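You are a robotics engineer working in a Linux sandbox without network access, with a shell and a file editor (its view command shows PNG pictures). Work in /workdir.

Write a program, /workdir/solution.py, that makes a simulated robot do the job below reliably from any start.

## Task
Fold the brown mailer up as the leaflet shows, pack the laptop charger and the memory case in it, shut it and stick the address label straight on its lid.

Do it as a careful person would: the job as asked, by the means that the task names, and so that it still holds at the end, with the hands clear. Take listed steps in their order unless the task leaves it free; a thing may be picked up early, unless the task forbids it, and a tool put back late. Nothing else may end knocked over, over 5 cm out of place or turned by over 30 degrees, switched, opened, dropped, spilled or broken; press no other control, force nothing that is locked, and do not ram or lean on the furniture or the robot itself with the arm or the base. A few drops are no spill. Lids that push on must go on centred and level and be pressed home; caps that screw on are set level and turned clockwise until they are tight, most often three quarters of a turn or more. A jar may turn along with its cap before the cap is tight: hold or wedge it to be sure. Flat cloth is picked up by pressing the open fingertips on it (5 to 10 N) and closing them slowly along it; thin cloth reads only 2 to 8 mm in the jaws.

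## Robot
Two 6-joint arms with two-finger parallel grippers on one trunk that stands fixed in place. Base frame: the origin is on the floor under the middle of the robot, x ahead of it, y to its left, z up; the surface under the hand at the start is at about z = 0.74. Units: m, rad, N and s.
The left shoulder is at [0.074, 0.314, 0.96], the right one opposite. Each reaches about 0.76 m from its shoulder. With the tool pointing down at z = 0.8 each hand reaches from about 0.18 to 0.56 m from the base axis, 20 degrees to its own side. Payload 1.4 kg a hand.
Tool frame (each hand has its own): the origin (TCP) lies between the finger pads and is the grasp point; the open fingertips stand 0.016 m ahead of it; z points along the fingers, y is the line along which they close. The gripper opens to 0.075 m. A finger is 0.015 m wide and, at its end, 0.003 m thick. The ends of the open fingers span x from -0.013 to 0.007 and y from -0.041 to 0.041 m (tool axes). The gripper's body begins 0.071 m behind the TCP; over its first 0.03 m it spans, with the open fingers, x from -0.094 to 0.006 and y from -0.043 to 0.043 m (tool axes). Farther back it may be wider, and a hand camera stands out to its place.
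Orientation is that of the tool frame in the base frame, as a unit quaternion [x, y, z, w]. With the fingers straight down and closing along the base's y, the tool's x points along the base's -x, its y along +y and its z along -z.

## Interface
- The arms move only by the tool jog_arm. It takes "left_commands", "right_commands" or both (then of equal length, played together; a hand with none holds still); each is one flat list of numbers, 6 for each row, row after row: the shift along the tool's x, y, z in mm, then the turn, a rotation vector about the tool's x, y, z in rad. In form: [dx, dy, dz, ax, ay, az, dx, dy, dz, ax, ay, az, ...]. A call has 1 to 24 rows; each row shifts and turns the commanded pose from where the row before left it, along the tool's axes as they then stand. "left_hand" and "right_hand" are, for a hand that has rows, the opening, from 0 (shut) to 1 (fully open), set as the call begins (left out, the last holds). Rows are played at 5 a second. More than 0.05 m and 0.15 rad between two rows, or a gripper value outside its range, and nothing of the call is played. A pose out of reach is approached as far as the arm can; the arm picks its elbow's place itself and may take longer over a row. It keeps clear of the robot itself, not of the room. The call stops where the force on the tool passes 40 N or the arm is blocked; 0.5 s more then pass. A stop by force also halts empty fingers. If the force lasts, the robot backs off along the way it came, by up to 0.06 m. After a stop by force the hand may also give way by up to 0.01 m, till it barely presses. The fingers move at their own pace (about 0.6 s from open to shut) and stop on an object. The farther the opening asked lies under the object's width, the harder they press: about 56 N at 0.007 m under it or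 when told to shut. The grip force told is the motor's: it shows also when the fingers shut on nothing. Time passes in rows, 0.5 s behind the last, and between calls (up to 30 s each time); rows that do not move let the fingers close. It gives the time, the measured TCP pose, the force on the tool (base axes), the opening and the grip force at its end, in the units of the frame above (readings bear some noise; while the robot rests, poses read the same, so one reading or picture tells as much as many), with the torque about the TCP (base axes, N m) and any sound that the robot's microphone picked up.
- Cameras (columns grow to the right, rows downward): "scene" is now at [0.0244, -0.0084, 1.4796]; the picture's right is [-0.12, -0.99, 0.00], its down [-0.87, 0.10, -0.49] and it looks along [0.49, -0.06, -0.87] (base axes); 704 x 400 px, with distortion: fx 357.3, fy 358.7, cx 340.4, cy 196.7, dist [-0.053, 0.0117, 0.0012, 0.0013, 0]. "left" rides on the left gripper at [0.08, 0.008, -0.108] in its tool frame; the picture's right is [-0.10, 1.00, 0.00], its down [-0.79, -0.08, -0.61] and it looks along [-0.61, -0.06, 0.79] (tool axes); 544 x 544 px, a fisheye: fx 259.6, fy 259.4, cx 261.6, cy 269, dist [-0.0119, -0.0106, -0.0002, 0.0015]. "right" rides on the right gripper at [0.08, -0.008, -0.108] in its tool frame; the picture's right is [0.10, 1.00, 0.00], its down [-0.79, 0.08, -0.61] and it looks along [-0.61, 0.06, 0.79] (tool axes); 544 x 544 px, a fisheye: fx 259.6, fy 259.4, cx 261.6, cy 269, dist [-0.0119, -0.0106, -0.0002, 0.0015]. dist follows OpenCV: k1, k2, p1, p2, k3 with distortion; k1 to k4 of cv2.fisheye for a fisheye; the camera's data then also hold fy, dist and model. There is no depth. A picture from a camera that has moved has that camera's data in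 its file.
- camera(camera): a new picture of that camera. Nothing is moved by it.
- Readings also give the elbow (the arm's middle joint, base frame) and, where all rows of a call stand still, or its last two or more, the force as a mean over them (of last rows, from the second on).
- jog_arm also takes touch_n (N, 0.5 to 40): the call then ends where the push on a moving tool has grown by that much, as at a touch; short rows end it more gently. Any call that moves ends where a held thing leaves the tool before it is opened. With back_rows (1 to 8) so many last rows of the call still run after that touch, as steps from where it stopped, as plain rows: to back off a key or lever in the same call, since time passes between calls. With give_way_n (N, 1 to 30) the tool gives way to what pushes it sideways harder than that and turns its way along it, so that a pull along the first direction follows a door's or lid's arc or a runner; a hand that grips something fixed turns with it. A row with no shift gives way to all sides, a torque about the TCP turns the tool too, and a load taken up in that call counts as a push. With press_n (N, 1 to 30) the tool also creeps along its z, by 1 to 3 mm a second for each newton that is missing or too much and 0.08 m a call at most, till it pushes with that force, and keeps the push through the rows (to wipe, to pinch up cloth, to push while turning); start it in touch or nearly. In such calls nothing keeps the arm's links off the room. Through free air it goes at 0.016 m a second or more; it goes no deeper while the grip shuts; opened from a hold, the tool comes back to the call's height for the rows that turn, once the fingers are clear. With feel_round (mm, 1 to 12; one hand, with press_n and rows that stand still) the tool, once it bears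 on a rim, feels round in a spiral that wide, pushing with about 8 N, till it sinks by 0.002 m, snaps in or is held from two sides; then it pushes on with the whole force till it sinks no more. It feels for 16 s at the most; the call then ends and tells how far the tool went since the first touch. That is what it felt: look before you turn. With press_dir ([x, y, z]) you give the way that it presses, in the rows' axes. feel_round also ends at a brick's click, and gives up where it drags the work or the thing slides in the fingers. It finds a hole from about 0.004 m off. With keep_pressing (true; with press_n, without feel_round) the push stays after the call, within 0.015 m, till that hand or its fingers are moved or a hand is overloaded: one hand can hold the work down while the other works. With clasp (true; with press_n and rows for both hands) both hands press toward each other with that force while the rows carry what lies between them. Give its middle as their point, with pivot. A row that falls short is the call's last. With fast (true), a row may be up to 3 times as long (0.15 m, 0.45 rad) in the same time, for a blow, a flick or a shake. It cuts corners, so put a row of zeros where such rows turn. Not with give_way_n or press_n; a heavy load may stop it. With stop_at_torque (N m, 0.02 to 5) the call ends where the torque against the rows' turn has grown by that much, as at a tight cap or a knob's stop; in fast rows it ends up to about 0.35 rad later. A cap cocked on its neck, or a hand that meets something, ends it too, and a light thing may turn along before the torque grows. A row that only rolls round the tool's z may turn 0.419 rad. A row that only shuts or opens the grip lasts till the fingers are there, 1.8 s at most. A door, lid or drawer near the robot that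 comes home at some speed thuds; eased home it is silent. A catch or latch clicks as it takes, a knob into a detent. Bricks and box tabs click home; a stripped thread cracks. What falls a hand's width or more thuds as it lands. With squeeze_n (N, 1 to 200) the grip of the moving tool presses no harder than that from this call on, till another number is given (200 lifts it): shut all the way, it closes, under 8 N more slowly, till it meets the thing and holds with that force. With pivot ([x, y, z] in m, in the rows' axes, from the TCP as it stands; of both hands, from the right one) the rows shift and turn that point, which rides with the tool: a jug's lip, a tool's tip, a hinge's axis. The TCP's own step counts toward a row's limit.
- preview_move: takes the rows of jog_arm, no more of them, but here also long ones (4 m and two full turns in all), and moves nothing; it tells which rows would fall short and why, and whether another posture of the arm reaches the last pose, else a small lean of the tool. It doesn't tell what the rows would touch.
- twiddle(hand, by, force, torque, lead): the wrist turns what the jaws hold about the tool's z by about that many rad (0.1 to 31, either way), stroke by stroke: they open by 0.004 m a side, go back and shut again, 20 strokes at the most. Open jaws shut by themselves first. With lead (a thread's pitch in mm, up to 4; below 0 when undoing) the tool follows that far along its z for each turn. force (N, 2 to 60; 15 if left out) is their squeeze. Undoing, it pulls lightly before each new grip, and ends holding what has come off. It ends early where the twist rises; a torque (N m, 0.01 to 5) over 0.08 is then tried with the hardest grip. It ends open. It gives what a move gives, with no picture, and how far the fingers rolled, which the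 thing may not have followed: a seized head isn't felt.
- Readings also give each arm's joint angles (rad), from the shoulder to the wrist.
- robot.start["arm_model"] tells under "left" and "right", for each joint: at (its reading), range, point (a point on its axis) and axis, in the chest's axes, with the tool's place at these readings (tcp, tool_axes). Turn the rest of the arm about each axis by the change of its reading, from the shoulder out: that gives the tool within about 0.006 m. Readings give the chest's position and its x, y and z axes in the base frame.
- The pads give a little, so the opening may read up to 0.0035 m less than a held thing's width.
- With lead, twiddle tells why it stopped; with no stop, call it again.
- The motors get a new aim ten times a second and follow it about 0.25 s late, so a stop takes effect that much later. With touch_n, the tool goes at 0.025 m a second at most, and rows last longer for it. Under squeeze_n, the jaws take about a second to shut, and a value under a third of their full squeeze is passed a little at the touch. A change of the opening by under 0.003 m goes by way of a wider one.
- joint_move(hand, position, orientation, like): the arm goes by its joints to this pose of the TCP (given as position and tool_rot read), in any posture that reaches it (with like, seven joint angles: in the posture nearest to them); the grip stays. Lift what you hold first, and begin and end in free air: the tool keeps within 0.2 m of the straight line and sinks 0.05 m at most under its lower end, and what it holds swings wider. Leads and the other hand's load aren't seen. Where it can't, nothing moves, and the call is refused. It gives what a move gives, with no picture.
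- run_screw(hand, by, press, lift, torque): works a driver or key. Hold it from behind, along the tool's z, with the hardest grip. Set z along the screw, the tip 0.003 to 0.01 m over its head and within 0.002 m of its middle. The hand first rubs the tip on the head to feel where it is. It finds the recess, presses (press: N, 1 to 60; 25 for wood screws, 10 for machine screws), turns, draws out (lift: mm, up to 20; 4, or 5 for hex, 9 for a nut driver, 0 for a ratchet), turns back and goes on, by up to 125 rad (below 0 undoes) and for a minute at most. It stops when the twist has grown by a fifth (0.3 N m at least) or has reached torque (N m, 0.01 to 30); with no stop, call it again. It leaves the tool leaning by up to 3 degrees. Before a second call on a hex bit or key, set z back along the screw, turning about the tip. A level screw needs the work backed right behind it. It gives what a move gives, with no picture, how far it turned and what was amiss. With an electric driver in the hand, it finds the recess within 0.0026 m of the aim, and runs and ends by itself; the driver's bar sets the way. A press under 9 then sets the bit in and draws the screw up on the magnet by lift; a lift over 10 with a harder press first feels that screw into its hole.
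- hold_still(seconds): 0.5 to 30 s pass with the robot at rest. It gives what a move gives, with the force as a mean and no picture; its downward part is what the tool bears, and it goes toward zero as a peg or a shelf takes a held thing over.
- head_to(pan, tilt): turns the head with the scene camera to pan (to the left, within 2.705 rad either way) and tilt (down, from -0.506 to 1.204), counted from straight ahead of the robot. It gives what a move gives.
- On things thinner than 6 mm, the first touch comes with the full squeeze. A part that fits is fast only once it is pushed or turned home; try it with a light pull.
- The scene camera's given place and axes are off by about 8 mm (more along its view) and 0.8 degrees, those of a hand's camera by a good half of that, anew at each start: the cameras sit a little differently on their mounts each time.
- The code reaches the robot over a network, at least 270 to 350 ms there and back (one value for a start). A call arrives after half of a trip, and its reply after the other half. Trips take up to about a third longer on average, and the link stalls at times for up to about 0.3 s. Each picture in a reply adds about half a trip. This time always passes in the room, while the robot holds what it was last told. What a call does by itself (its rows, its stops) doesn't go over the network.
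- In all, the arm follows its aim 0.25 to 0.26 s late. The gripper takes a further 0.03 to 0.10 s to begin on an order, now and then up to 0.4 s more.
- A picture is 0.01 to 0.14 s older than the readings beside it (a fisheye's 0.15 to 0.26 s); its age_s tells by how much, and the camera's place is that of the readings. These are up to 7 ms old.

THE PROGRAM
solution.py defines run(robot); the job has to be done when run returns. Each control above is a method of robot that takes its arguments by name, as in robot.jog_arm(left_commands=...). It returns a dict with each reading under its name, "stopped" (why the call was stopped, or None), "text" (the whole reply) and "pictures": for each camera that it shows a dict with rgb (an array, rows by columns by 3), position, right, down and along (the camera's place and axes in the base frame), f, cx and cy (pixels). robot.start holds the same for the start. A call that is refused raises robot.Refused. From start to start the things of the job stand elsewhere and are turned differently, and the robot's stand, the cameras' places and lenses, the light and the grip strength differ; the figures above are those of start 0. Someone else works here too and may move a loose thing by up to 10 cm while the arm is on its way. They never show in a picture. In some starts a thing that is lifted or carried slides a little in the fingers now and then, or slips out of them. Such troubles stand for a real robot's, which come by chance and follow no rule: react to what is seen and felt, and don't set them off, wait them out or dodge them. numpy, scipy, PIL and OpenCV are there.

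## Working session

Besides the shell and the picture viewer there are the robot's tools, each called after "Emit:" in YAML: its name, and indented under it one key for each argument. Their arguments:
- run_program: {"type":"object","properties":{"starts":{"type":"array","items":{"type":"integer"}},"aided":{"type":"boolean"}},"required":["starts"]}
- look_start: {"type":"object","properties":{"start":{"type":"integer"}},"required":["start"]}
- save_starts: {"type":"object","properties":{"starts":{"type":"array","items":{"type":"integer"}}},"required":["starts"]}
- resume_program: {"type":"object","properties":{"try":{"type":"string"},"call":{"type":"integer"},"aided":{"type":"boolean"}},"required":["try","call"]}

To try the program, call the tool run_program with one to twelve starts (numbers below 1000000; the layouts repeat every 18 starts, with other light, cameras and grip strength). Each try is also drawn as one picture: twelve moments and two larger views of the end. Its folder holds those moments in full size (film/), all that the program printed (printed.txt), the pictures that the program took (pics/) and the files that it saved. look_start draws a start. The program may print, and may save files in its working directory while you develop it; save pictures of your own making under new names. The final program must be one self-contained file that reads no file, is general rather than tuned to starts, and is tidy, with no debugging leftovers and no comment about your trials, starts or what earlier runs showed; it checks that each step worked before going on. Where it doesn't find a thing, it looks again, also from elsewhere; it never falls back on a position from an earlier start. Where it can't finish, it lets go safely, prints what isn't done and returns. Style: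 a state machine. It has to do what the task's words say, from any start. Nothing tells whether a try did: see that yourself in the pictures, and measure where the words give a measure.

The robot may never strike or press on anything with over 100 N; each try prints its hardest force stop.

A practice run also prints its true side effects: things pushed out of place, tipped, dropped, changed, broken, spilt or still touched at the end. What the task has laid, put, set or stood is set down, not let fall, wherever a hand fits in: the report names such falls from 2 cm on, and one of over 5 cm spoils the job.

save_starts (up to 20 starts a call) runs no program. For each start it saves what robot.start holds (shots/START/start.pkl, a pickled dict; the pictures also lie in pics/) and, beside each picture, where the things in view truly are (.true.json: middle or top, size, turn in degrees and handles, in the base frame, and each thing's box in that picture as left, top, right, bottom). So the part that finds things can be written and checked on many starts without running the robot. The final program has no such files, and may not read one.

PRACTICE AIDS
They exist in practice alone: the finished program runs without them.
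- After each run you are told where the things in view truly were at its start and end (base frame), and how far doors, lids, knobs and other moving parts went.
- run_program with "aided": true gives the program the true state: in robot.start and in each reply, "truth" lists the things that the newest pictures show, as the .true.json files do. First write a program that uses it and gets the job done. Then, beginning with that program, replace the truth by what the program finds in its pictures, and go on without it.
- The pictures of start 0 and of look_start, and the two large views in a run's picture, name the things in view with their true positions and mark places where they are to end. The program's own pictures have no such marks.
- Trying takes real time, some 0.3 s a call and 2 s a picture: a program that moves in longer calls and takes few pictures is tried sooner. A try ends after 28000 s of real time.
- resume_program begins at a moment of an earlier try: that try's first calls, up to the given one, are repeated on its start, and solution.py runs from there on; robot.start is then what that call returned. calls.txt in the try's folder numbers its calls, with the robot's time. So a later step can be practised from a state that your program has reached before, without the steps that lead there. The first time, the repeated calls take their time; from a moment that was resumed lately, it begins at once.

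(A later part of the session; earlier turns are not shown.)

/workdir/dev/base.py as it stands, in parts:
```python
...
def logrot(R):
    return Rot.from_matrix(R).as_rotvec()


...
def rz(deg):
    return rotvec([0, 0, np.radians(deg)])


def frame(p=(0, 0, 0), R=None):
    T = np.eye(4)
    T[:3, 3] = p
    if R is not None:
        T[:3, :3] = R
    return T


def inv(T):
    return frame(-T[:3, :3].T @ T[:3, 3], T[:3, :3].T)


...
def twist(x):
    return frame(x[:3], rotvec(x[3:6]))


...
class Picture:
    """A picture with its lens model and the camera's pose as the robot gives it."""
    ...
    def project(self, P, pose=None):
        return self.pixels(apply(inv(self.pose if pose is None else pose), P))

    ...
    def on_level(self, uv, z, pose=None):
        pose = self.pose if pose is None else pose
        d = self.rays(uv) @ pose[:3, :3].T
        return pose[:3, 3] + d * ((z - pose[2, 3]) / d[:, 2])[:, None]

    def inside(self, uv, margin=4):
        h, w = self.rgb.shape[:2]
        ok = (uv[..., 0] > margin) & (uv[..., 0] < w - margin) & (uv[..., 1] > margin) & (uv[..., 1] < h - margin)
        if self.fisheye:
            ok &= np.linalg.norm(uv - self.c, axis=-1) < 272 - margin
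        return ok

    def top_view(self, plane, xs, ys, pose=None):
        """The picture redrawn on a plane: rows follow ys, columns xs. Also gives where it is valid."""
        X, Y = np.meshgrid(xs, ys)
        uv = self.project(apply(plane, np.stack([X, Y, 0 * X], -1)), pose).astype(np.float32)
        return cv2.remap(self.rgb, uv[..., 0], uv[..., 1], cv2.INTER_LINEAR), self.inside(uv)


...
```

```bash
cd /workdir; ls runs runs/*16; cat runs/004*/printed.txt | cut -c1-250
```

```text
runs:
002_start1
003_start16
004_start16
004_start6

runs/003_start16:
calls.txt
film
film.png
pics
printed.txt
solution.py

runs/004_start16:
calib.pkl
calls.txt
film
film.png
pics
printed.txt
solution.py
 left t 1.9 cmd [0.3  0.45 1.  ] err [-0.3 -0.6  2.1] [0.3 0.5 0.2] None [2.2, 0.7, 0.2] ["left joints allow a turn about the tool's z of: [1.571, -2.618]"]
 right t 3.1 cmd [ 0.3  -0.45  1.  ] err [ 0.5 -0.4 -1.6] [-0.5  0.  -0.1] None [3.3, -1.8, 1.4] ["right joints allow a turn about the tool's z of: [2.618, -1.571]"]
skip (0.36, 0.0, 0.9) 0 [0.6453328  1.18296839 0.33491    1.53589    1.36308611 0.6168275 ] 0.14677751686103888
 right t 10.0 cmd [ 0.36 -0.    0.8 ] err [-2.1  1.6  3.8] [0.3 0.3 0.1] None [-5.4, -4.5, 0.5] ["right joints allow a turn about the tool's z of: [1.222, -2.793]"]
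 right t 14.4 cmd [ 0.3 -0.1  0.8] err [ 0.2 -2.1 -1. ] [-0.1  0.2 -0.2] None [3.7, 2.5, -1.5] ["right joints allow a turn about the tool's z of: [2.443, -1.745]"]
 right t 18.3 cmd [ 0.4  -0.05  0.8 ] err [ 0.9 -1.1  1.3] [-0.1 -0.  -0.2] None [-4.7, -2.4, 1.9] ["right joints allow a turn about the tool's z of: [3.142, -1.047]"]
 right t 24.2 cmd [ 0.45 -0.    0.82] err [ 1.4 -1.1 -1.7] [ 0.   0.  -0.2] None [0.6, 0.7, 0.6] ["right joints allow a turn about the tool's z of: [0.873, -0.524]"]
skip (0.45, -0.1, 0.82) -60 [ 0.81615925  1.32858643  0.38157296  1.38551708  1.5715128  -0.23688734] 0.06465376285250247
 right t 30.2 cmd [0.28 0.05 0.8 ] err [20.7 -7.6  1.5] [-3.8  1.9 14.1] None [-0.6, -3.8, 0.4] ["right hand out of reach, approached as far as the arm can: row 16 (row 16: the arm would meet the robot's body; short by 0.009 m and 0.122 rad)", "right
 right t 34.6 cmd [ 0.3  -0.    0.82] err [31.   1.6  5.6] [-3.9  1.8 14.2] None [-1.6, -3.0, 0.8] ["right joints allow a turn about the tool's z of: [0.524, -3.491]"]
 right t 40.6 cmd [ 0.4  -0.1   0.85] err [51.5 29.4  7.1] [-4.   2.  13.8] None [-9.2, -2.4, -0.9] ["right joints allow a turn about the tool's z of: [1.92, -2.094]"]
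skip (0.38, 0.0, 0.95) -45 [ 0.75395607  1.07615083  0.42147393  1.4162385   1.58446042 -0.02718838] 0.16094909436727547
 right t 44.5 cmd [ 0.3  -0.45  1.  ] err [146.3 185.  -50.8] [11.9  3.7 13.4] None [6.2, -0.1, 1.2] ['right hand out of reach, approached as far as the arm can: row 6 (row 6: joint 4 at its end (1 is at the shoulder); short by 0.043 m and 0.07 rad)'
skip (0.36, 0.0, 0.9) 0 [0.6457246  1.18285502 0.33491    1.53589    1.36298017 0.61723006] 0.14676772970723137
 left t 47.8 cmd [0.36 0.   0.8 ] err [-4.5 -1.9 -0.5] [-0.6  0.2 -0.1] None [-5.8, 5.4, 1.3] ["left joints allow a turn about the tool's z of: [2.793, -1.222]"]
 left t 52.1 cmd [0.3 0.1 0.8] err [-0.3  1.2 -3.5] [0.2 0.3 0.2] None [2.2, -1.1, -0.7] ["left joints allow a turn about the tool's z of: [1.745, -2.443]"]
 left t 56.0 cmd [0.4  0.05 0.8 ] err [-2.  -1.5  0.9] [0.2 0.  0.2] None [-5.6, 2.7, 1.3] ["left joints allow a turn about the tool's z of: [1.047, -3.142]"]
 left t 61.9 cmd [0.45 0.   0.82] err [1.4 2.6 0.1] [-0.1  0.2  0.7] None [-8.0, 7.0, -0.4] ["left joints allow a turn about the tool's z of: [0.524, -0.873]"]
skip (0.45, -0.1, 0.82) -60 [ 0.81643802  1.33090182  0.37661697  1.38585365  1.57152917 -0.23657332] 0.06430902113477172
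 left t 67.8 cmd [ 0.28 -0.05  0.8 ] err [24.7  6.7  3.8] [  4.    1.5 -14.5] None [3.8, -1.8, 0.1] ["left hand out of reach, approached as far as the arm can: row 16 (row 16: the arm would meet the robot's body; short by 0.009 m and 0.122 rad)", "le
 left t 72.1 cmd [0.3  0.   0.82] err [32.5 -2.9  4.6] [  4.    1.7 -14.6] None [-2.4, 2.0, -0.4] ["left joints allow a turn about the tool's z of: [3.491, -0.524]"]
 left t 78.5 cmd [0.4  0.1  0.85] err [ 53.  -35.3   7.1] [  3.8   1.7 -14. ] None [7.3, -2.6, -0.3] ["left joints allow a turn about the tool's z of: [2.269, -1.92]"]
skip (0.38, 0.0, 0.95) -45 [ 0.75407641  1.0826084   0.40307776  1.42090269  1.58444486 -0.02725719] 0.16376642589050705
 left t 82.2 cmd [0.3  0.45 1.  ] err [ 147.4 -197.8  -53.5] [-12.3   3.8 -13.6] None [-4.4, 0.5, -2.0] ['left hand out of reach, approached as far as the arm can: row 5 (row 5: joint 4 at its end (1 is at the shoulder); short by 0.011 m and 0.017 ra
 right t 84.9 cmd [ 0.33 -0.03  0.8 ] err [ 48.2 117.4  67. ] [12.1  3.3 13.5] None [-2.2, -2.1, 0.7] ['right hand out of reach, approached as far as the arm can: row 9 (row 9: joint 4 at its end (1 is at the shoulder); short by 0.011 m and 0.0 rad)'
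zero right t 85.9 cmd [ 0.33 -0.03  0.8 ] err [ 48.6 117.3  68.2] [12.2  3.1 13.6] None [-1.3, -0.8, 0.6] ["right joints allow a turn about the tool's z of: [1.396, 0.0]"]
zero right t 87.0 cmd [ 0.33 -0.03  0.8 ] err [ 48.6 117.3  68.2] [12.2  3.1 13.6] None [-0.2, -1.5, 0.0] ["right joints allow a turn about the tool's z of: [1.396, 0.0]"]
zero right t 88.0 cmd [ 0.33 -0.03  0.8 ] err [ 48.6 117.3  68.2] [12.2  3.1 13.6] None [-0.7, -1.6, 0.6] ["right joints allow a turn about the tool's z of: [1.396, 0.0]"]
z right t 89.0 cmd [ 0.33 -0.03  0.78] err [ 46.9 118.7  62.9] [11.6  3.8 13.3] None [1.7, 2.3, 0.4] ["right joints allow a turn about the tool's z of: [1.396, -0.175]"]
z right t 90.1 cmd [ 0.33 -0.03  0.77] err [ 45.  122.2  63.9] [11.7  3.6 13.5] None [4.1, 2.8, 0.2] ["right joints allow a turn about the tool's z of: [1.396, -0.349]"]
z right t 91.1 cmd [ 0.33  -0.03   0.765] err [ 44.9 123.3  66.4] [11.7  3.6 13.6] None [0.1, -0.6, 0.6] ["right joints allow a turn about the tool's z of: [1.396, -0.349]"]
z right t 92.1 cmd [ 0.33 -0.03  0.76] err [ 45.2 124.4  66.7] [12.   3.3 13.6] None [8.5, 7.5, 0.3] ["right joints allow a turn about the tool's z of: [1.396, -2.618]"]
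z right t 93.1 cmd [ 0.33  -0.03   0.755] err [ 44.9 126.2  68.9] [12.1  3.3 13.6] None [-3.3, -3.7, -0.4] ["right joints allow a turn about the tool's z of: [1.396, -2.618]"]
z right t 94.3 cmd [ 0.33 -0.03  0.75] err [ 44.4 127.   69.3] [12.1  3.3 13.6] None [-6.0, -6.3, 0.4] ["right joints allow a turn about the tool's z of: [1.396, -2.618]"]
z right t 95.4 cmd [ 0.33  -0.03   0.745] err [ 44.6 127.4  69.8] [12.1  3.3 13.6] None [6.9, 5.3, 0.9] ["right joints allow a turn about the tool's z of: [1.396, -2.618]"]
z right t 96.5 cmd [ 0.33 -0.03  0.74] err [ 42.8 126.4  65.9] [11.9  3.6 13.5] None [1.4, 0.6, -0.1] ["right joints allow a turn about the tool's z of: [1.396, -2.618]"]
z right t 97.5 cmd [ 0.33 -0.03  0.74] err [ 42.8 126.4  65.9] [11.9  3.6 13.5] None [0.2, 0.3, 0.0] ["right joints allow a turn about the tool's z of: [1.396, -2.618]"]
z right t 98.5 cmd [ 0.33 -0.03  0.74] err [ 42.8 126.4  65.9] [11.9  3.6 13.5] None [0.8, 0.2, 0.1] ["right joints allow a turn about the tool's z of: [1.396, -2.618]"]
z right t 99.5 cmd [ 0.33  -0.03   0.735] err [ 44.1 129.1  69. ] [12.1  3.2 13.6] None [-5.1, -6.2, -0.1] ["right joints allow a turn about the tool's z of: [1.396, -2.618]"]
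z right t 100.6 cmd [ 0.33  -0.03   0.735] err [ 44.1 129.2  69.3] [12.1  3.2 13.6] None [-0.9, -1.7, -0.6] ["right joints allow a turn about the tool's z of: [1.396, -2.618]"]
z right t 101.6 cmd [ 0.33 -0.03  0.73] err [ 44.5 129.6  68.7] [12.1  3.2 13.6] None [-5.4, -6.1, 0.2] ["right joints allow a turn about the tool's z of: [1.396, -2.618]"]
z right t 102.7 cmd [ 0.33 -0.03  0.73] err [ 44.6 129.7  69. ] [12.1  3.2 13.6] None [-2.1, -1.3, -0.1] ["right joints allow a turn about the tool's z of: [1.396, -2.618]"]
z right t 103.7 cmd [ 0.33 -0.03  0.74] err [ 41.5 126.9  60.4] [11.5  4.  13.5] None [-5.3, -5.6, -0.4] ["right joints allow a turn about the tool's z of: [1.396, -2.618]"]
z right t 104.7 cmd [ 0.33 -0.03  0.75] err [ 42.7 125.8  61.4] [11.6  3.8 13.5] None [-0.1, -1.0, -0.6] ["right joints allow a turn about the tool's z of: [1.396, -2.618]"]
z right t 105.7 cmd [ 0.33 -0.03  0.76] err [ 43.  124.6  61.2] [11.6  3.8 13.5] None [-0.6, -0.3, -0.4] ["right joints allow a turn about the tool's z of: [1.396, -2.618]"]
z right t 106.7 cmd [ 0.33 -0.03  0.77] err [ 43.7 123.3  62.7] [11.6  3.8 13.5] None [5.6, 6.3, -1.8] ["right joints allow a turn about the tool's z of: [1.396, -0.349]"]
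z right t 107.8 cmd [ 0.33 -0.03  0.8 ] err [ 45.4 118.4  64.4] [11.9  3.5 13.5] None [-2.3, -2.4, -0.2] ["right joints allow a turn about the tool's z of: [1.396, 0.0]"]
touch right t 109.0 cmd [ 0.33 -0.03  0.74] err [ 44.9 118.7 124.1] [11.9  3.6 13.6] stopped in row 1 (right hand): the force on the tool changed by as much as was asked; the commanded pose now lies on the row's line, as far along as the tool got [-0
up right t 110.6 cmd [ 0.33 -0.03  0.8 ] err [ 3.2  0.7 -1.2] [-0.1 -0.2  0.1] None [4.5, 5.0, -2.2] ["right joints allow a turn about the tool's z of: [1.222, -2.793]"]
 left t 1.7 cmd [0.3  0.45 1.  ] err [-0.9  0.  -1.8] [0.2 0.  0. ] None [-1.4, -0.6, -0.1] ["left joints allow a turn about the tool's z of: [1.571, -2.618]"]
 right t 4.3 cmd [ 0.3  -0.45  1.  ] err [-1.7  2.1  1.2] [-0.1 -0.2  0. ] None [-2.1, 0.6, -1.7] ["right joints allow a turn about the tool's z of: [2.618, -1.571]"]
skip (0.36, 0.0, 0.9) 0 [0.64598977 1.18311514 0.33491    1.53589    1.36288582 0.61742392] 0.14669275999435777
 right t 10.7 cmd [ 0.36 -0.    0.8 ] err [-2.4  3.1 -0.7] [ 0.3 -0.1  0.2] None [-4.8, -4.5, 0.3] ["right joints allow a turn about the tool's z of: [1.222, -2.793]"]
 right t 14.9 cmd [ 0.3 -0.1  0.8] err [-0.2 -1.1 -1.2] [-0.1  0.1 -0.3] None [1.8, 2.0, 0.0] ["right joints allow a turn about the tool's z of: [2.443, -1.745]"]
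 right t 18.7 cmd [ 0.4  -0.05  0.8 ] err [-1.4  0.1  0. ] [-0.1  0.1  0. ] None [-4.4, -1.6, 1.3] ["right joints allow a turn about the tool's z of: [3.142, -1.047]"]
 right t 24.5 cmd [ 0.45 -0.    0.82] err [-0.1 -1.6  0.6] [ 0.   0.1 -0.4] None [-4.3, -4.3, -0.3] ["right joints allow a turn about the tool's z of: [0.873, -0.524]"]
skip (0.45, -0.1, 0.82) -60 [ 0.8167516   1.32496983  0.38921142  1.38496974  1.57143424 -0.23632955] 0.06540334138572383
 right t 30.3 cmd [0.28 0.05 0.8 ] err [20.3 -4.9 -0.2] [-3.8  2.3 14.7] None [1.5, 1.3, -0.3] ["right hand out of reach, approached as far as the arm can: row 16 (row 16: the arm would meet the robot's body; short by 0.01 m and 0.122 rad)", "right j
 right t 34.6 cmd [ 0.3  -0.    0.82] err [32.6  2.4  4.5] [-4.1  1.8 14.6] None [-5.6, -3.6, -0.1] ["right joints allow a turn about the tool's z of: [0.524, -3.491]"]
 right t 40.5 cmd [ 0.4  -0.1   0.85] err [54.5 32.4  7.8] [-4.   1.7 14.3] None [-5.4, -1.9, -0.7] ["right joints allow a turn about the tool's z of: [1.92, -2.094]"]
skip (0.38, 0.0, 0.95) -45 [ 0.75424342  1.0879079   0.38802064  1.42496061  1.5847614  -0.02703073] 0.16602581333165856
 right t 44.2 cmd [ 0.3  -0.45  1.  ] err [151.3 202.6 -58. ] [13.2  4.1 13.7] None [5.1, 0.4, 1.1] ['right hand out of reach, approached as far as the arm can: row 5 (row 5: joint 4 at its end (1 is at the shoulder); short by 0.019 m and 0.035 rad)'
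skip (0.36, 0.0, 0.9) 0 [0.64547291 1.18290152 0.33491    1.53589    1.36314858 0.61705268] 0.14682966997801392
 left t 47.4 cmd [0.36 0.   0.8 ] err [-0.9 -0.8  1.3] [-0.2  0.  -0.2] None [-4.1, 4.0, 0.1] ["left joints allow a turn about the tool's z of: [2.793, -1.222]"]
 left t 51.6 cmd [0.3 0.1 0.8] err [ 0.5 -0.9 -0.8] [0.2 0.  0.1] None [4.4, -3.1, -1.4] ["left joints allow a turn about the tool's z of: [1.745, -2.443]"]
 left t 55.4 cmd [0.4  0.05 0.8 ] err [-1.1  0.   0.8] [ 0.  -0.  -0.2] None [-4.9, 2.0, 1.8] ["left joints allow a turn about the tool's z of: [1.047, -3.142]"]
 left t 61.1 cmd [0.45 0.   0.82] err [-0.5 -0.1  1.3] [-0.1  0.3  0.2] None [-8.0, 6.8, 0.1] ["left joints allow a turn about the tool's z of: [0.524, -0.873]"]
skip (0.45, -0.1, 0.82) -60 [ 0.81632635  1.32914923  0.38028599  1.38560601  1.57160702 -0.23656722] 0.06447275253330967
 left t 67.0 cmd [ 0.28 -0.05  0.8 ] err [18.7  4.4  0.2] [  3.7   2.1 -14.1] None [1.5, -1.5, 0.1] ["left hand out of reach, approached as far as the arm can: row 16 (row 16: the arm would meet the robot's body; short by 0.009 m and 0.122 rad)", "le
 left t 71.2 cmd [0.3  0.   0.82] err [29.8 -1.7  6.5] [  3.6   1.8 -14.1] None [0.0, 0.4, 0.2] ["left joints allow a turn about the tool's z of: [3.491, -0.524]"]
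 left t 77.2 cmd [0.4  0.1  0.85] err [ 52.  -31.1   7.5] [  3.8   1.8 -13.8] None [-9.1, 1.6, -1.2] ["left joints allow a turn about the tool's z of: [2.269, -1.92]"]
skip (0.38, 0.0, 0.95) -45 [ 0.75427285  1.07283835  0.43019739  1.41416629  1.58431979 -0.02695292] 0.15968064496347278
 left t 81.0 cmd [0.3  0.45 1.  ] err [ 145.8 -187.5  -50.2] [-11.9   3.3 -13.6] None [1.1, -0.5, -0.3] ['left hand out of reach, approached as far as the arm can: row 6 (row 6: joint 4 at its end (1 is at the shoulder); short by 0.046 m and 0.07 rad
 right t 83.6 cmd [ 0.33 -0.03  0.8 ] err [ 55.8 108.9  73. ] [13.5  3.9 13.8] None [0.3, -0.3, 0.1] ['right hand out of reach, approached as far as the arm can: row 9 (row 9: joint 4 at its end (1 is at the shoulder); short by 0.043 m and 0.0 rad)',
zero right t 84.6 cmd [ 0.33 -0.03  0.8 ] err [ 55.8 108.9  73. ] [13.5  3.9 13.8] None [-0.5, -0.3, -0.9] ["right joints allow a turn about the tool's z of: [1.571, 0.0]"]
zero right t 85.7 cmd [ 0.33 -0.03  0.8 ] err [ 55.8 108.9  73. ] [13.5  3.9 13.8] None [0.8, -0.1, 0.0] ["right joints allow a turn about the tool's z of: [1.571, 0.0]"]
zero right t 86.7 cmd [ 0.33 -0.03  0.8 ] err [ 55.8 108.9  73. ] [13.5  3.9 13.8] None [-0.4, 0.2, 0.0] ["right joints allow a turn about the tool's z of: [1.571, 0.0]"]
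z right t 87.7 cmd [ 0.33 -0.03  0.78] err [ 53.6 110.5  69.4] [13.   4.5 13.5] None [6.9, 5.0, 0.3] ["right joints allow a turn about the tool's z of: [1.571, -0.349]"]
z right t 88.7 cmd [ 0.33 -0.03  0.77] err [ 52.5 113.5  70.8] [13.1  4.4 13.7] None [3.9, 2.1, 0.6] ["right joints allow a turn about the tool's z of: [1.571, -2.618]"]
z right t 89.8 cmd [ 0.33  -0.03   0.765] err [ 51.8 114.8  72.3] [13.2  4.3 13.6] None [0.6, 1.3, -0.3] ["right joints allow a turn about the tool's z of: [1.571, -2.618]"]
z right t 90.8 cmd [ 0.33 -0.03  0.76] err [ 51.5 116.2  72.6] [13.2  4.  13.7] None [0.7, 1.0, 0.4] ["right joints allow a turn about the tool's z of: [1.571, -2.618]"]
z right t 91.8 cmd [ 0.33  -0.03   0.755] err [ 51.5 117.5  74. ] [13.4  3.9 13.7] None [3.7, 2.0, 0.3] ["right joints allow a turn about the tool's z of: [1.396, -2.618]"]
z right t 92.8 cmd [ 0.33 -0.03  0.75] err [ 51.2 118.7  74.6] [13.5  3.9 13.8] None [6.8, 6.0, -1.6] ["right joints allow a turn about the tool's z of: [1.396, -2.618]"]
z right t 93.8 cmd [ 0.33  -0.03   0.745] err [ 51.5 119.5  76.1] [13.5  3.8 13.8] None [0.9, 0.9, 0.5] ["right joints allow a turn about the tool's z of: [1.396, -2.618]"]
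z right t 94.8 cmd [ 0.33 -0.03  0.74] err [ 51.2 121.1  77.3] [13.6  3.6 13.8] None [-5.0, -5.7, 0.5] ["right joints allow a turn about the tool's z of: [1.396, -2.618]"]
z right t 95.9 cmd [ 0.33 -0.03  0.74] err [ 51.3 121.   77.6] [13.6  3.6 13.8] None [0.5, -0.7, 0.1] ["right joints allow a turn about the tool's z of: [1.396, -2.618]"]
z right t 96.9 cmd [ 0.33 -0.03  0.74] err [ 51.2 121.   77.5] [13.6  3.6 13.8] None [0.4, -0.5, 0.6] ["right joints allow a turn about the tool's z of: [1.396, -2.618]"]
z right t 97.9 cmd [ 0.33  -0.03   0.735] err [ 50.8 122.1  76.8] [13.6  3.7 13.8] None [6.6, 5.1, -0.3] ["right joints allow a turn about the tool's z of: [1.396, -2.618]"]
z right t 98.9 cmd [ 0.33  -0.03   0.735] err [ 50.6 122.   76.4] [13.6  3.8 13.8] None [0.9, -0.4, -0.4] ["right joints allow a turn about the tool's z of: [1.396, -2.618]"]
z right t 99.9 cmd [ 0.33 -0.03  0.73] err [ 49.9 123.7  77.6] [13.7  3.6 13.8] None [6.1, 5.6, -0.2] ["right joints allow a turn about the tool's z of: [1.396, -2.618]"]
z right t 101.0 cmd [ 0.33 -0.03  0.73] err [ 49.9 123.3  77.2] [13.6  3.7 13.8] None [1.6, 0.4, 0.4] ["right joints allow a turn about the tool's z of: [1.396, -2.618]"]
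z right t 102.0 cmd [ 0.33 -0.03  0.74] err [ 49.5 119.8  71.4] [13.2  4.1 13.6] None [6.0, 5.7, -1.7] ["right joints allow a turn about the tool's z of: [1.396, -2.618]"]
z right t 103.0 cmd [ 0.33 -0.03  0.75] err [ 49.2 118.6  70. ] [13.1  4.3 13.6] None [-1.7, -2.2, -1.1] ["right joints allow a turn about the tool's z of: [1.396, -2.618]"]
z right t 104.1 cmd [ 0.33 -0.03  0.76] err [ 49.3 117.1  69.8] [13.1  4.4 13.7] None [-7.8, -6.6, -0.9] ["right joints allow a turn about the tool's z of: [1.571, -2.618]"]
z right t 105.2 cmd [ 0.33 -0.03  0.77] err [ 50.9 114.6  71.6] [13.2  4.1 13.7] None [4.8, 4.7, -0.2] ["right joints allow a turn about the tool's z of: [1.571, -2.618]"]
z right t 106.3 cmd [ 0.33 -0.03  0.8 ] err [ 54.8 107.9  74.6] [13.5  3.7 13.8] None [-5.1, -5.1, -0.1] ["right joints allow a turn about the tool's z of: [1.571, -0.175]"]
touch right t 107.5 cmd [ 0.33 -0.03  0.74] err [ 54.  107.5 131.4] [13.4  3.9 13.7] stopped in row 1 (right hand): the force on the tool changed by as much as was asked; the commanded pose now lies on the row's line, as far along as the tool got [0.
up right t 109.1 cmd [ 0.33 -0.03  0.8 ] err [1.8 2.2 0.1] [-0.1 -0.1  0.3] None [-1.9, -0.8, 0.1] ["right joints allow a turn about the tool's z of: [1.222, -2.793]"]
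```

```bash
cd /workdir; cat > tmp/t1.py <<'E'
import sys,pickle; sys.path.insert(0,'dev')
from base import *
D=pickle.load(open('runs/004_start16/calib.pkl','rb'))
B=frame([0.334,-0.023,0.743],rz(-93))
print([l['cam'] for l in D['log']])
xs=np.arange(-0.26,0.26,0.001);ys=np.arange(0.32,-0.15,-0.001)
ims=[]
for k in [0,1,2,3,5,10]:
    p=Picture(D['log'][k]['pic'])
    im,ok=p.top_view(B,xs,ys)
    ims.append(im[...,::-1])
cv2.imwrite('tmp/a.png',np.vstack([np.hstack(ims[:3]),np.hstack(ims[3:])]))
E
python3 tmp/t1.py
```

```text
['scene', 'right', 'right', 'right', 'scene', 'right', 'right', 'right', 'scene', 'right', 'left', 'left', 'left', 'scene', 'left', 'left', 'left', 'scene', 'left']
```

View /workdir/tmp/a.png

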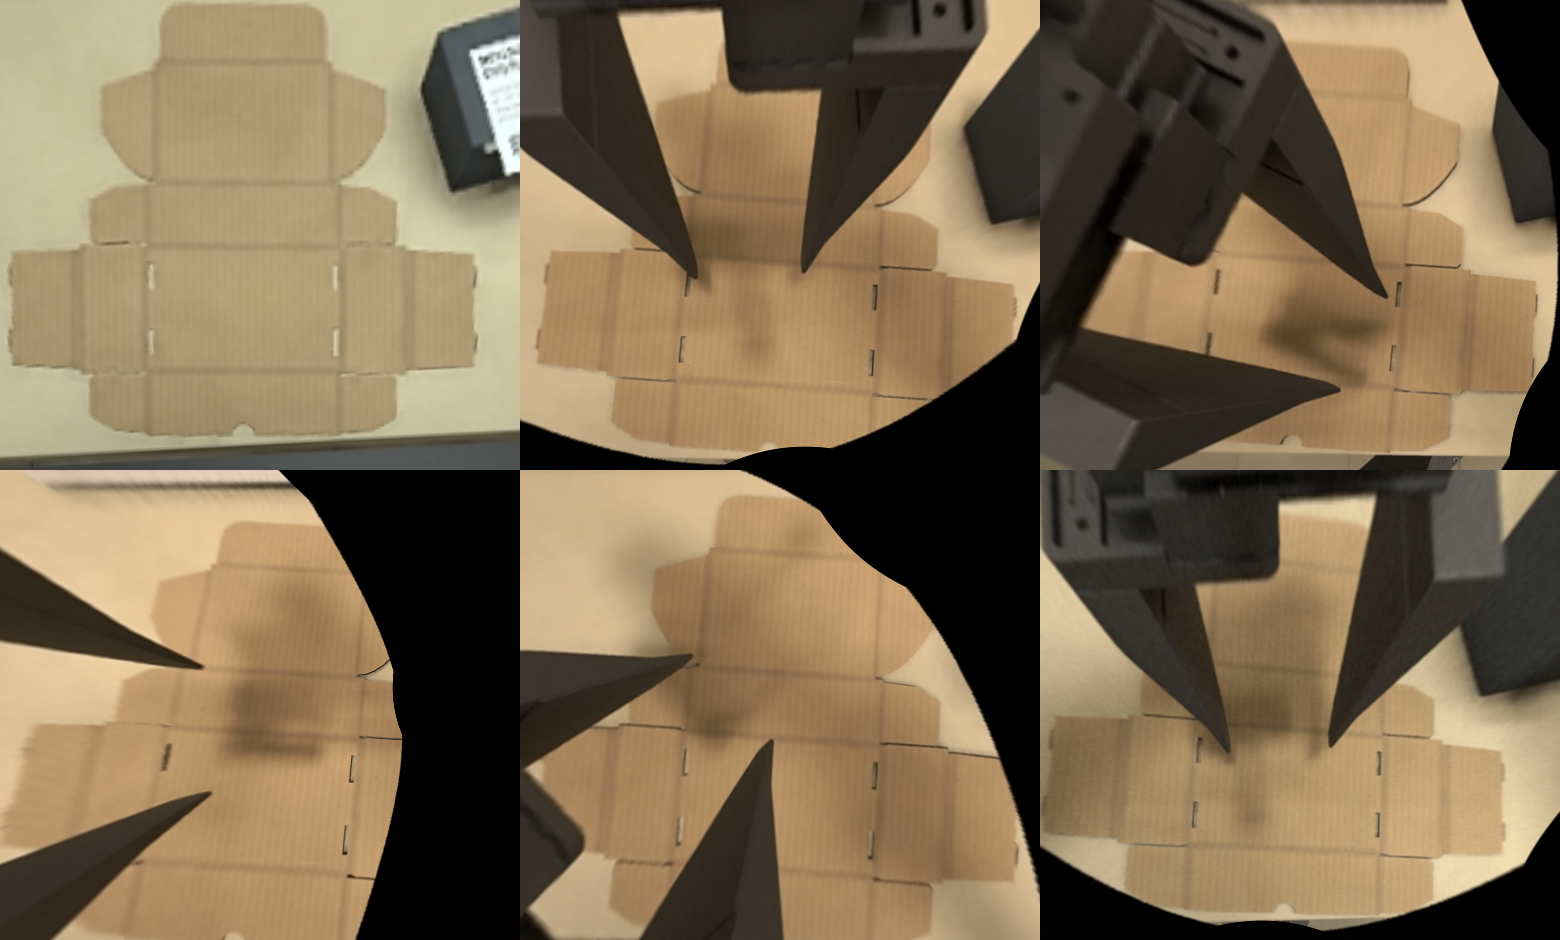

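```bash
cd /workdir; cat > tmp/fit0.py <<'E'
import sys,pickle; sys.path.insert(0,'dev')
from base import *
from scipy.ndimage import map_coordinates
half=[(0,302),(68,302),(79,298),(83,287),(83,245),(87.3,244),(87.3,236),(142,221),(142,195),(135,170),(120,146),(100,128),(90,126),(95,123),(125,123),(153,110),(153,64),(153,61.5),(161,61.5),(161,57.5),(230,57.5),(230,-57.5),(161,-57.5),(161,-61.5),(153,-61.5),(153,-110),(125,-123),(95,-124.5),(11,-124.5),(8,-116),(0,-113.5)]
out=np.array(half+[(-x,y) for x,y in half[::-1][1:-1]])/1000
def along(a,b,step):
    L=np.linalg.norm(b-a);n=int(L/step)
    if n<1: return np.zeros((0,2)),np.zeros((0,2))
    t=(np.arange(n)+.5)/n;d=(b-a)/L
    return a+t[:,None]*(b-a),np.tile([-d[1],d[0]],(n,1))
P=[];N=[];K=[]
for a,b in zip(out,np.roll(out,-1,0)):
    p,n=along(a,b,0.007);P+=list(p);N+=list(n);K+=[0]*len(p)
cre=[((-90,61.5),(90,61.5)),((-90,-61.5),(90,-61.5)),((-85,124.3),(85,124.3))]
for s in(-1,1): cre+=[((s*95,68),(s*95,120)),((s*95,-68),(s*95,-120)),((s*87.3,132),(s*87.3,232)),((s*164.7,-55),(s*164.7,55)),((s*98.3,-18),(s*98.3,18))]
for a,b in cre:
    p,n=along(np.array(a)/1000,np.array(b)/1000,0.007);P+=list(p);N+=list(n);K+=[1]*len(p)
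P=np.c_[P,np.zeros(len(P))];N=np.c_[N,np.zeros(len(N))];K=np.array(K)
def fit(p,T):
    im=cv2.GaussianBlur(p.rgb.astype(np.float32),(0,0),0.8)+4
    L=np.log(im);ch=L[...,0]-0.5*L[...,1]-0.5*L[...,2];lum=L.mean(2)
    dark=cv2.dilate(cv2.morphologyEx((im[...,0]<0.45*np.percentile(im[...,0],85)).astype(np.uint8),cv2.MORPH_OPEN,np.ones((5,5))),np.ones((7,7)))
    for rng in [.035,.03,.02,.012,.008,.005,.004,.004]:
        s=np.arange(-rng-.003,rng+.0031,.0005)
        Q=P[:,None]+s[None,:,None]*N[:,None]
        uv=p.project(Q,T);ok=p.inside(uv,6)
        g=lambda a:cv2.remap(a,uv[...,0].astype(np.float32),uv[...,1].astype(np.float32),cv2.INTER_LINEAR)
        ok&=g(dark.astype(np.float32))<.01
        c=g(ch);l=g(lum)
        sc=np.where(K[:,None]==0,c[:,3:-9]-c[:,9:-3],(l[:,:-12]+l[:,12:])/2-l[:,6:-6])
        sc=sc*(ok[:,:-12]&ok[:,12:]);sc=cv2.GaussianBlur(sc,(5,1),1)
        j=sc.argmax(1);v=sc.max(1);d=s[6:-6][j]
        use=(v>0.02)&(j>0)&(j<sc.shape[1]-1)&((K==0)|(rng<.01))&ok[:,len(s)//2]
        A=P[use];n=N[use];m=p.project(A+d[use,None]*n,T)
        t=p.project(A+1e-3*np.cross(n,[0,0,1]),T)-p.project(A,T);t/=np.linalg.norm(t,axis=1)[:,None];nn=np.c_[-t[:,1],t[:,0]]
        for it in range(8):
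            f=lambda x:((p.project(A,T@twist(x))-m)*nn).sum(1)
            r=f(np.zeros(6));J=np.array([(f(e*1e-5)-r)/1e-5 for e in np.eye(6)]).T
            sig=max(0.6,np.median(abs(r))*1.2);w=1/(1+(r/sig)**2)
            T=T@twist(-np.linalg.solve(J.T@(J*w[:,None])+np.diag([1e4]*3+[1e2]*3)*sig**2*.3,J.T@(w*r)))
    return T,np.median(abs(r)),use.sum()
if __name__=='__main__':
  xs=np.arange(-0.25,0.25,0.0004);ys=np.arange(0.31,-0.135,-0.0004)
  acc=0;W=0
  for run,B in [('004_start16',frame([0.334,-0.023,0.743],rz(-93))),('004_start6',frame([0.33,0.011,0.743],rz(-59)))]:
    D=pickle.load(open(f'runs/{run}/calib.pkl','rb'))
    for l in D['log']:
        p=Picture(l['pic']);T0=inv(B)@p.pose
        T,e,n=fit(p,T0);dd=inv(T0)@T
        print(l['cam'],round(e,2),n,np.round((B@T)[:3,3]*1000-p.pose[:3,3]*1000,1),np.round(np.degrees(logrot((B@T)[:3,:3]@p.pose[:3,:3].T)),1))
        if l['cam']!='scene' and e<1.0:
            im,ok=p.top_view(np.eye(4),xs,ys,T);im=im.astype(float)
            X,Y=np.meshgrid(xs,ys);d2=(X-T[0,3])**2+(Y-T[1,3])**2+T[2,3]**2
            good=cv2.erode((ok&(cv2.blur(im[...,0],(15,15))>105)).astype(np.uint8),np.ones((31,31)))
            w=cv2.blur(good.astype(float),(21,21))*(T[2,3]**2/d2)**5
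            acc=acc+im*w[...,None];W=W+w[...,None]
  F=(acc/(W+1e-12)).astype(np.uint8)[...,::-1].copy()
  cv2.imwrite('tmp/fused.png',F)
  px=np.c_[(out[:,0]+.25)/.0004,(.31-out[:,1])/.0004]
  for q in px: cv2.circle(F,tuple(np.round(q).astype(int)),2,(0,0,255),-1)
  cv2.imwrite('tmp/a.png',F)
E
python3 tmp/fit0.py
```

```text
scene 0.29 321 [-4.6 -9.1  1.5] [-0.5  0.5 -0.1]
right 0.54 227 [-3.2 -4.7 -5.1] [-0.4 -2.   4.2]
right 0.47 193 [ 3.4 -1.  -1.7] [-0.2 -2.3  4.1]
right 0.64 101 [ 17.3   7.6 -10.1] [ 0.7 -1.1  4.9]
scene 0.23 274 [ -6.6 -10.2   0.7] [-0.5  0.4 -0. ]
right 0.48 212 [2.7 9.5 0.8] [ 0.2 -2.   4. ]
right 0.47 234 [ 0.1 -5.4 -5.6] [-1.8 -2.5  3.3]
right 0.43 282 [-9.3 -3.4 -4.4] [-0.2 -1.9  4.2]
scene 0.21 216 [-13.3 -10.8  -2.1] [-0.4 -0.2 -0. ]
right 0.45 266 [-0.9 -3.1 -7.2] [-0.  -4.1  3.7]
left 0.63 210 [-10.5  -5.5  -0.6] [-2.8 -2.   2.7]
left 0.5 164 [-14.7  -0.5  -3.6] [-2.9 -2.3  2.7]
left 0.89 146 [ 5.4 -6.8 -0.9] [-0.7  1.2 -0.9]
scene 0.26 273 [-5.1 -7.6  0.9] [-0.6  0.5 -0. ]
left 0.56 250 [-9.4  6.6  1.1] [-3.  -1.8  2.6]
left 0.57 236 [-11.7  -8.1  -2.1] [-3.7 -1.   2.2]
left 0.58 281 [-7.4 -7.8  2.8] [-2.7 -2.2  2.8]
scene 0.33 237 [-8.9 -9.2 -0.4] [-0.5  0.2 -0.1]
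left 0.46 244 [-11.7   0.3   0.9] [-1.6 -2.3  2.3]
scene 0.23 327 [-1.4 -2.9  0.9] [-0.2  1.1  0.1]
right 0.54 251 [10.1  5.1 -7.1] [-1.4 -0.7 -2. ]
right 0.38 167 [ 2.3  8.9 -4.3] [-1.3 -0.5 -2. ]
right 0.4 243 [-5.5  9.6  0.5] [-1.5  1.  -2. ]
scene 0.22 264 [-0.9 -1.   1.7] [-0.4  1.2  0.1]
right 0.53 266 [-8.8  2.8 -2.7] [-1.4 -0.4 -2. ]
right 0.34 187 [10.6  5.  -2.1] [ 0.  -0.8 -2. ]
right 0.47 227 [ 9.9 -1.4 -9.5] [-1.7 -1.4 -1.7]
scene 0.23 220 [ 1.  -3.4  2.8] [-0.2  1.3  0.2]
right 0.4 269 [ 7.  11.3 -3. ] [-2.1  0.9 -1.6]
left 0.51 257 [-6.9 -1.  -3.3] [ 0.2 -2.9 -3.9]
left 0.57 243 [ 1.8 -1.9  1. ] [ 0.  -2.9 -3.9]
left 0.83 81 [ 42.1 -44.1 -12.1] [-1.6  4.4 -4.2]
scene 0.23 232 [-3.3 -3.9  0.3] [-0.2  1.   0.2]
left 0.57 259 [  3.2 -13.    7.2] [-0.3 -2.8 -3.8]
left 0.36 218 [-3.7 -3.4 -1.8] [ 0.9 -2.8 -2.7]
left 0.58 266 [-12.3  -4.1  -2.1] [-0.  -2.6 -4.2]
scene 0.23 207 [ 2.5 -0.3  3. ] [-0.4  1.4  0.1]
left 0.37 248 [-5.  -0.4 -7.3] [ 0.7 -4.6 -3.5]
```

View /workdir/tmp/a.png

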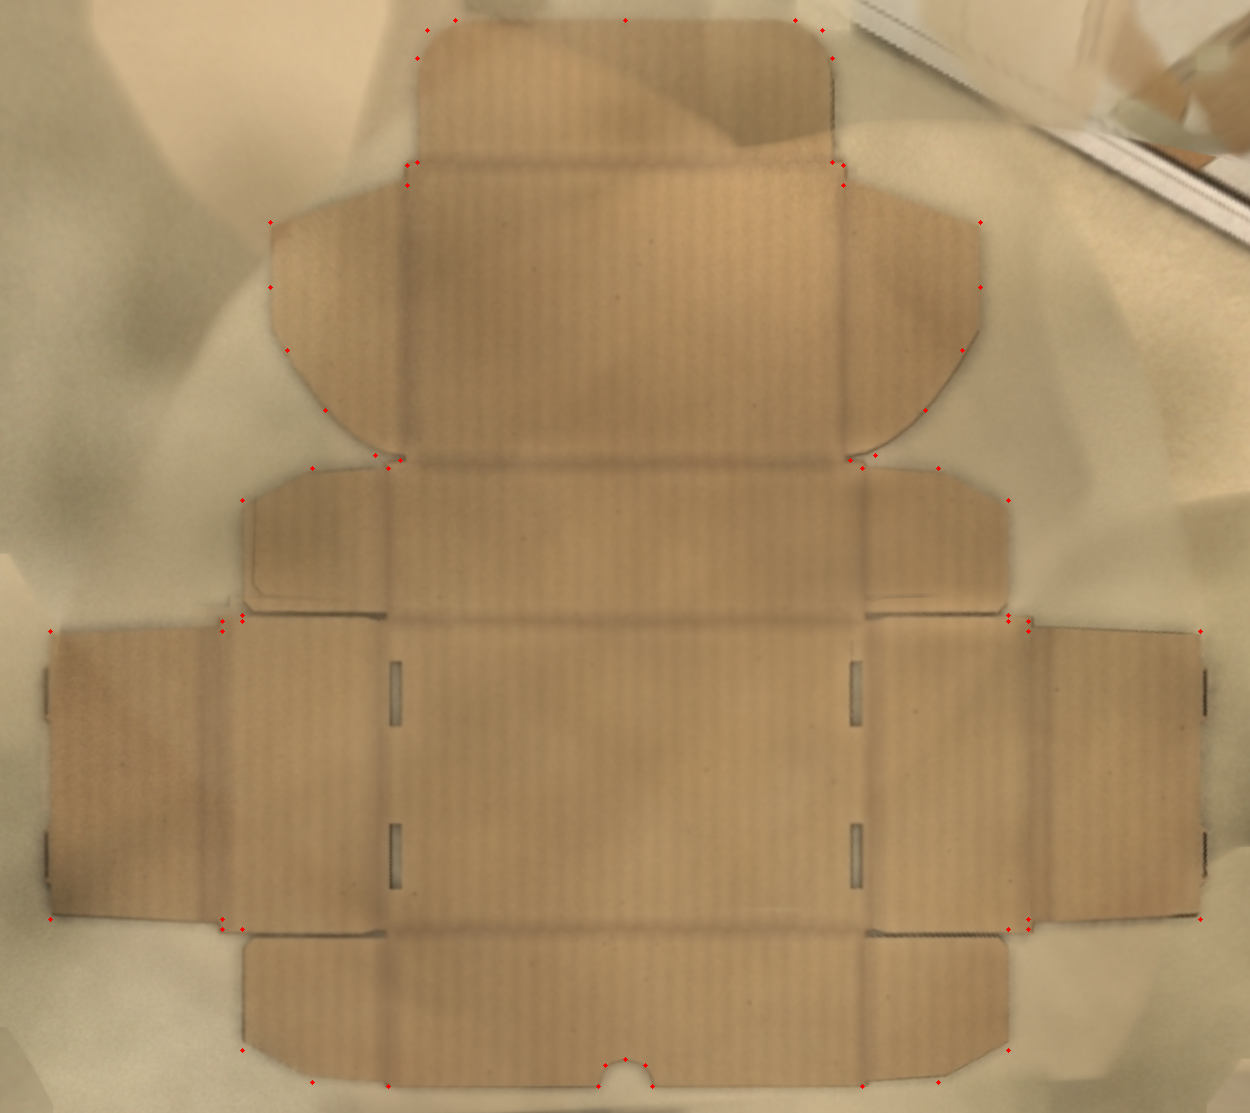

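```bash
cd /workdir; cat > tmp/t2.py <<'E'
import sys,pickle; sys.path.insert(0,'dev')
from base import *
np.set_printoptions(precision=3,suppress=True)
# platform corners from two starts with different head poses
for i,uv in [(9,[(121,376),(555,325),(523,213),(134,252)]),(2,[(128,345),(177,216),(542,268)]),(13,[(106,390),(158,262),(560,317)]),(15,[(110,398),(143,268),(520,264),(551,386)])]:
    s=pickle.load(open(f'shots/{i}/start.pkl','rb'));p=Picture(s['pictures']['scene'])
    for z in(0.89,0.8): print(i,z,p.on_level(uv,z)[:,:2].ravel())
D=pickle.load(open('runs/004_start16/calib.pkl','rb'))
ims=[cv2.resize(D['log'][k]['pic']['rgb'][60:330,200:560,::-1],None,fx=2.5,fy=2.5,interpolation=cv2.INTER_CUBIC) for k in(4,8,13,17)]
im=np.vstack([np.hstack(ims[:2]),np.hstack(ims[2:])])
cv2.imwrite('tmp/a.png',(255*(im/255.)**0.6).astype(np.uint8))
E
python3 tmp/t2.py
```

```text
9 0.89 [-0.067  0.41  -0.072 -0.415  0.155 -0.428  0.163  0.417]
9 0.8 [-0.08   0.475 -0.086 -0.478  0.176 -0.494  0.186  0.483]
2 0.89 [-0.085  0.411  0.183  0.406  0.163 -0.407]
2 0.8 [-0.1    0.473  0.208  0.467  0.186 -0.471]
13 0.89 [-0.078  0.401  0.149  0.401  0.147 -0.39 ]
13 0.8 [-0.093  0.461  0.168  0.461  0.166 -0.452]
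15 0.89 [-0.069  0.431  0.172  0.442  0.157 -0.413 -0.073 -0.395]
15 0.8 [-0.083  0.497  0.195  0.509  0.178 -0.475 -0.088 -0.455]
```

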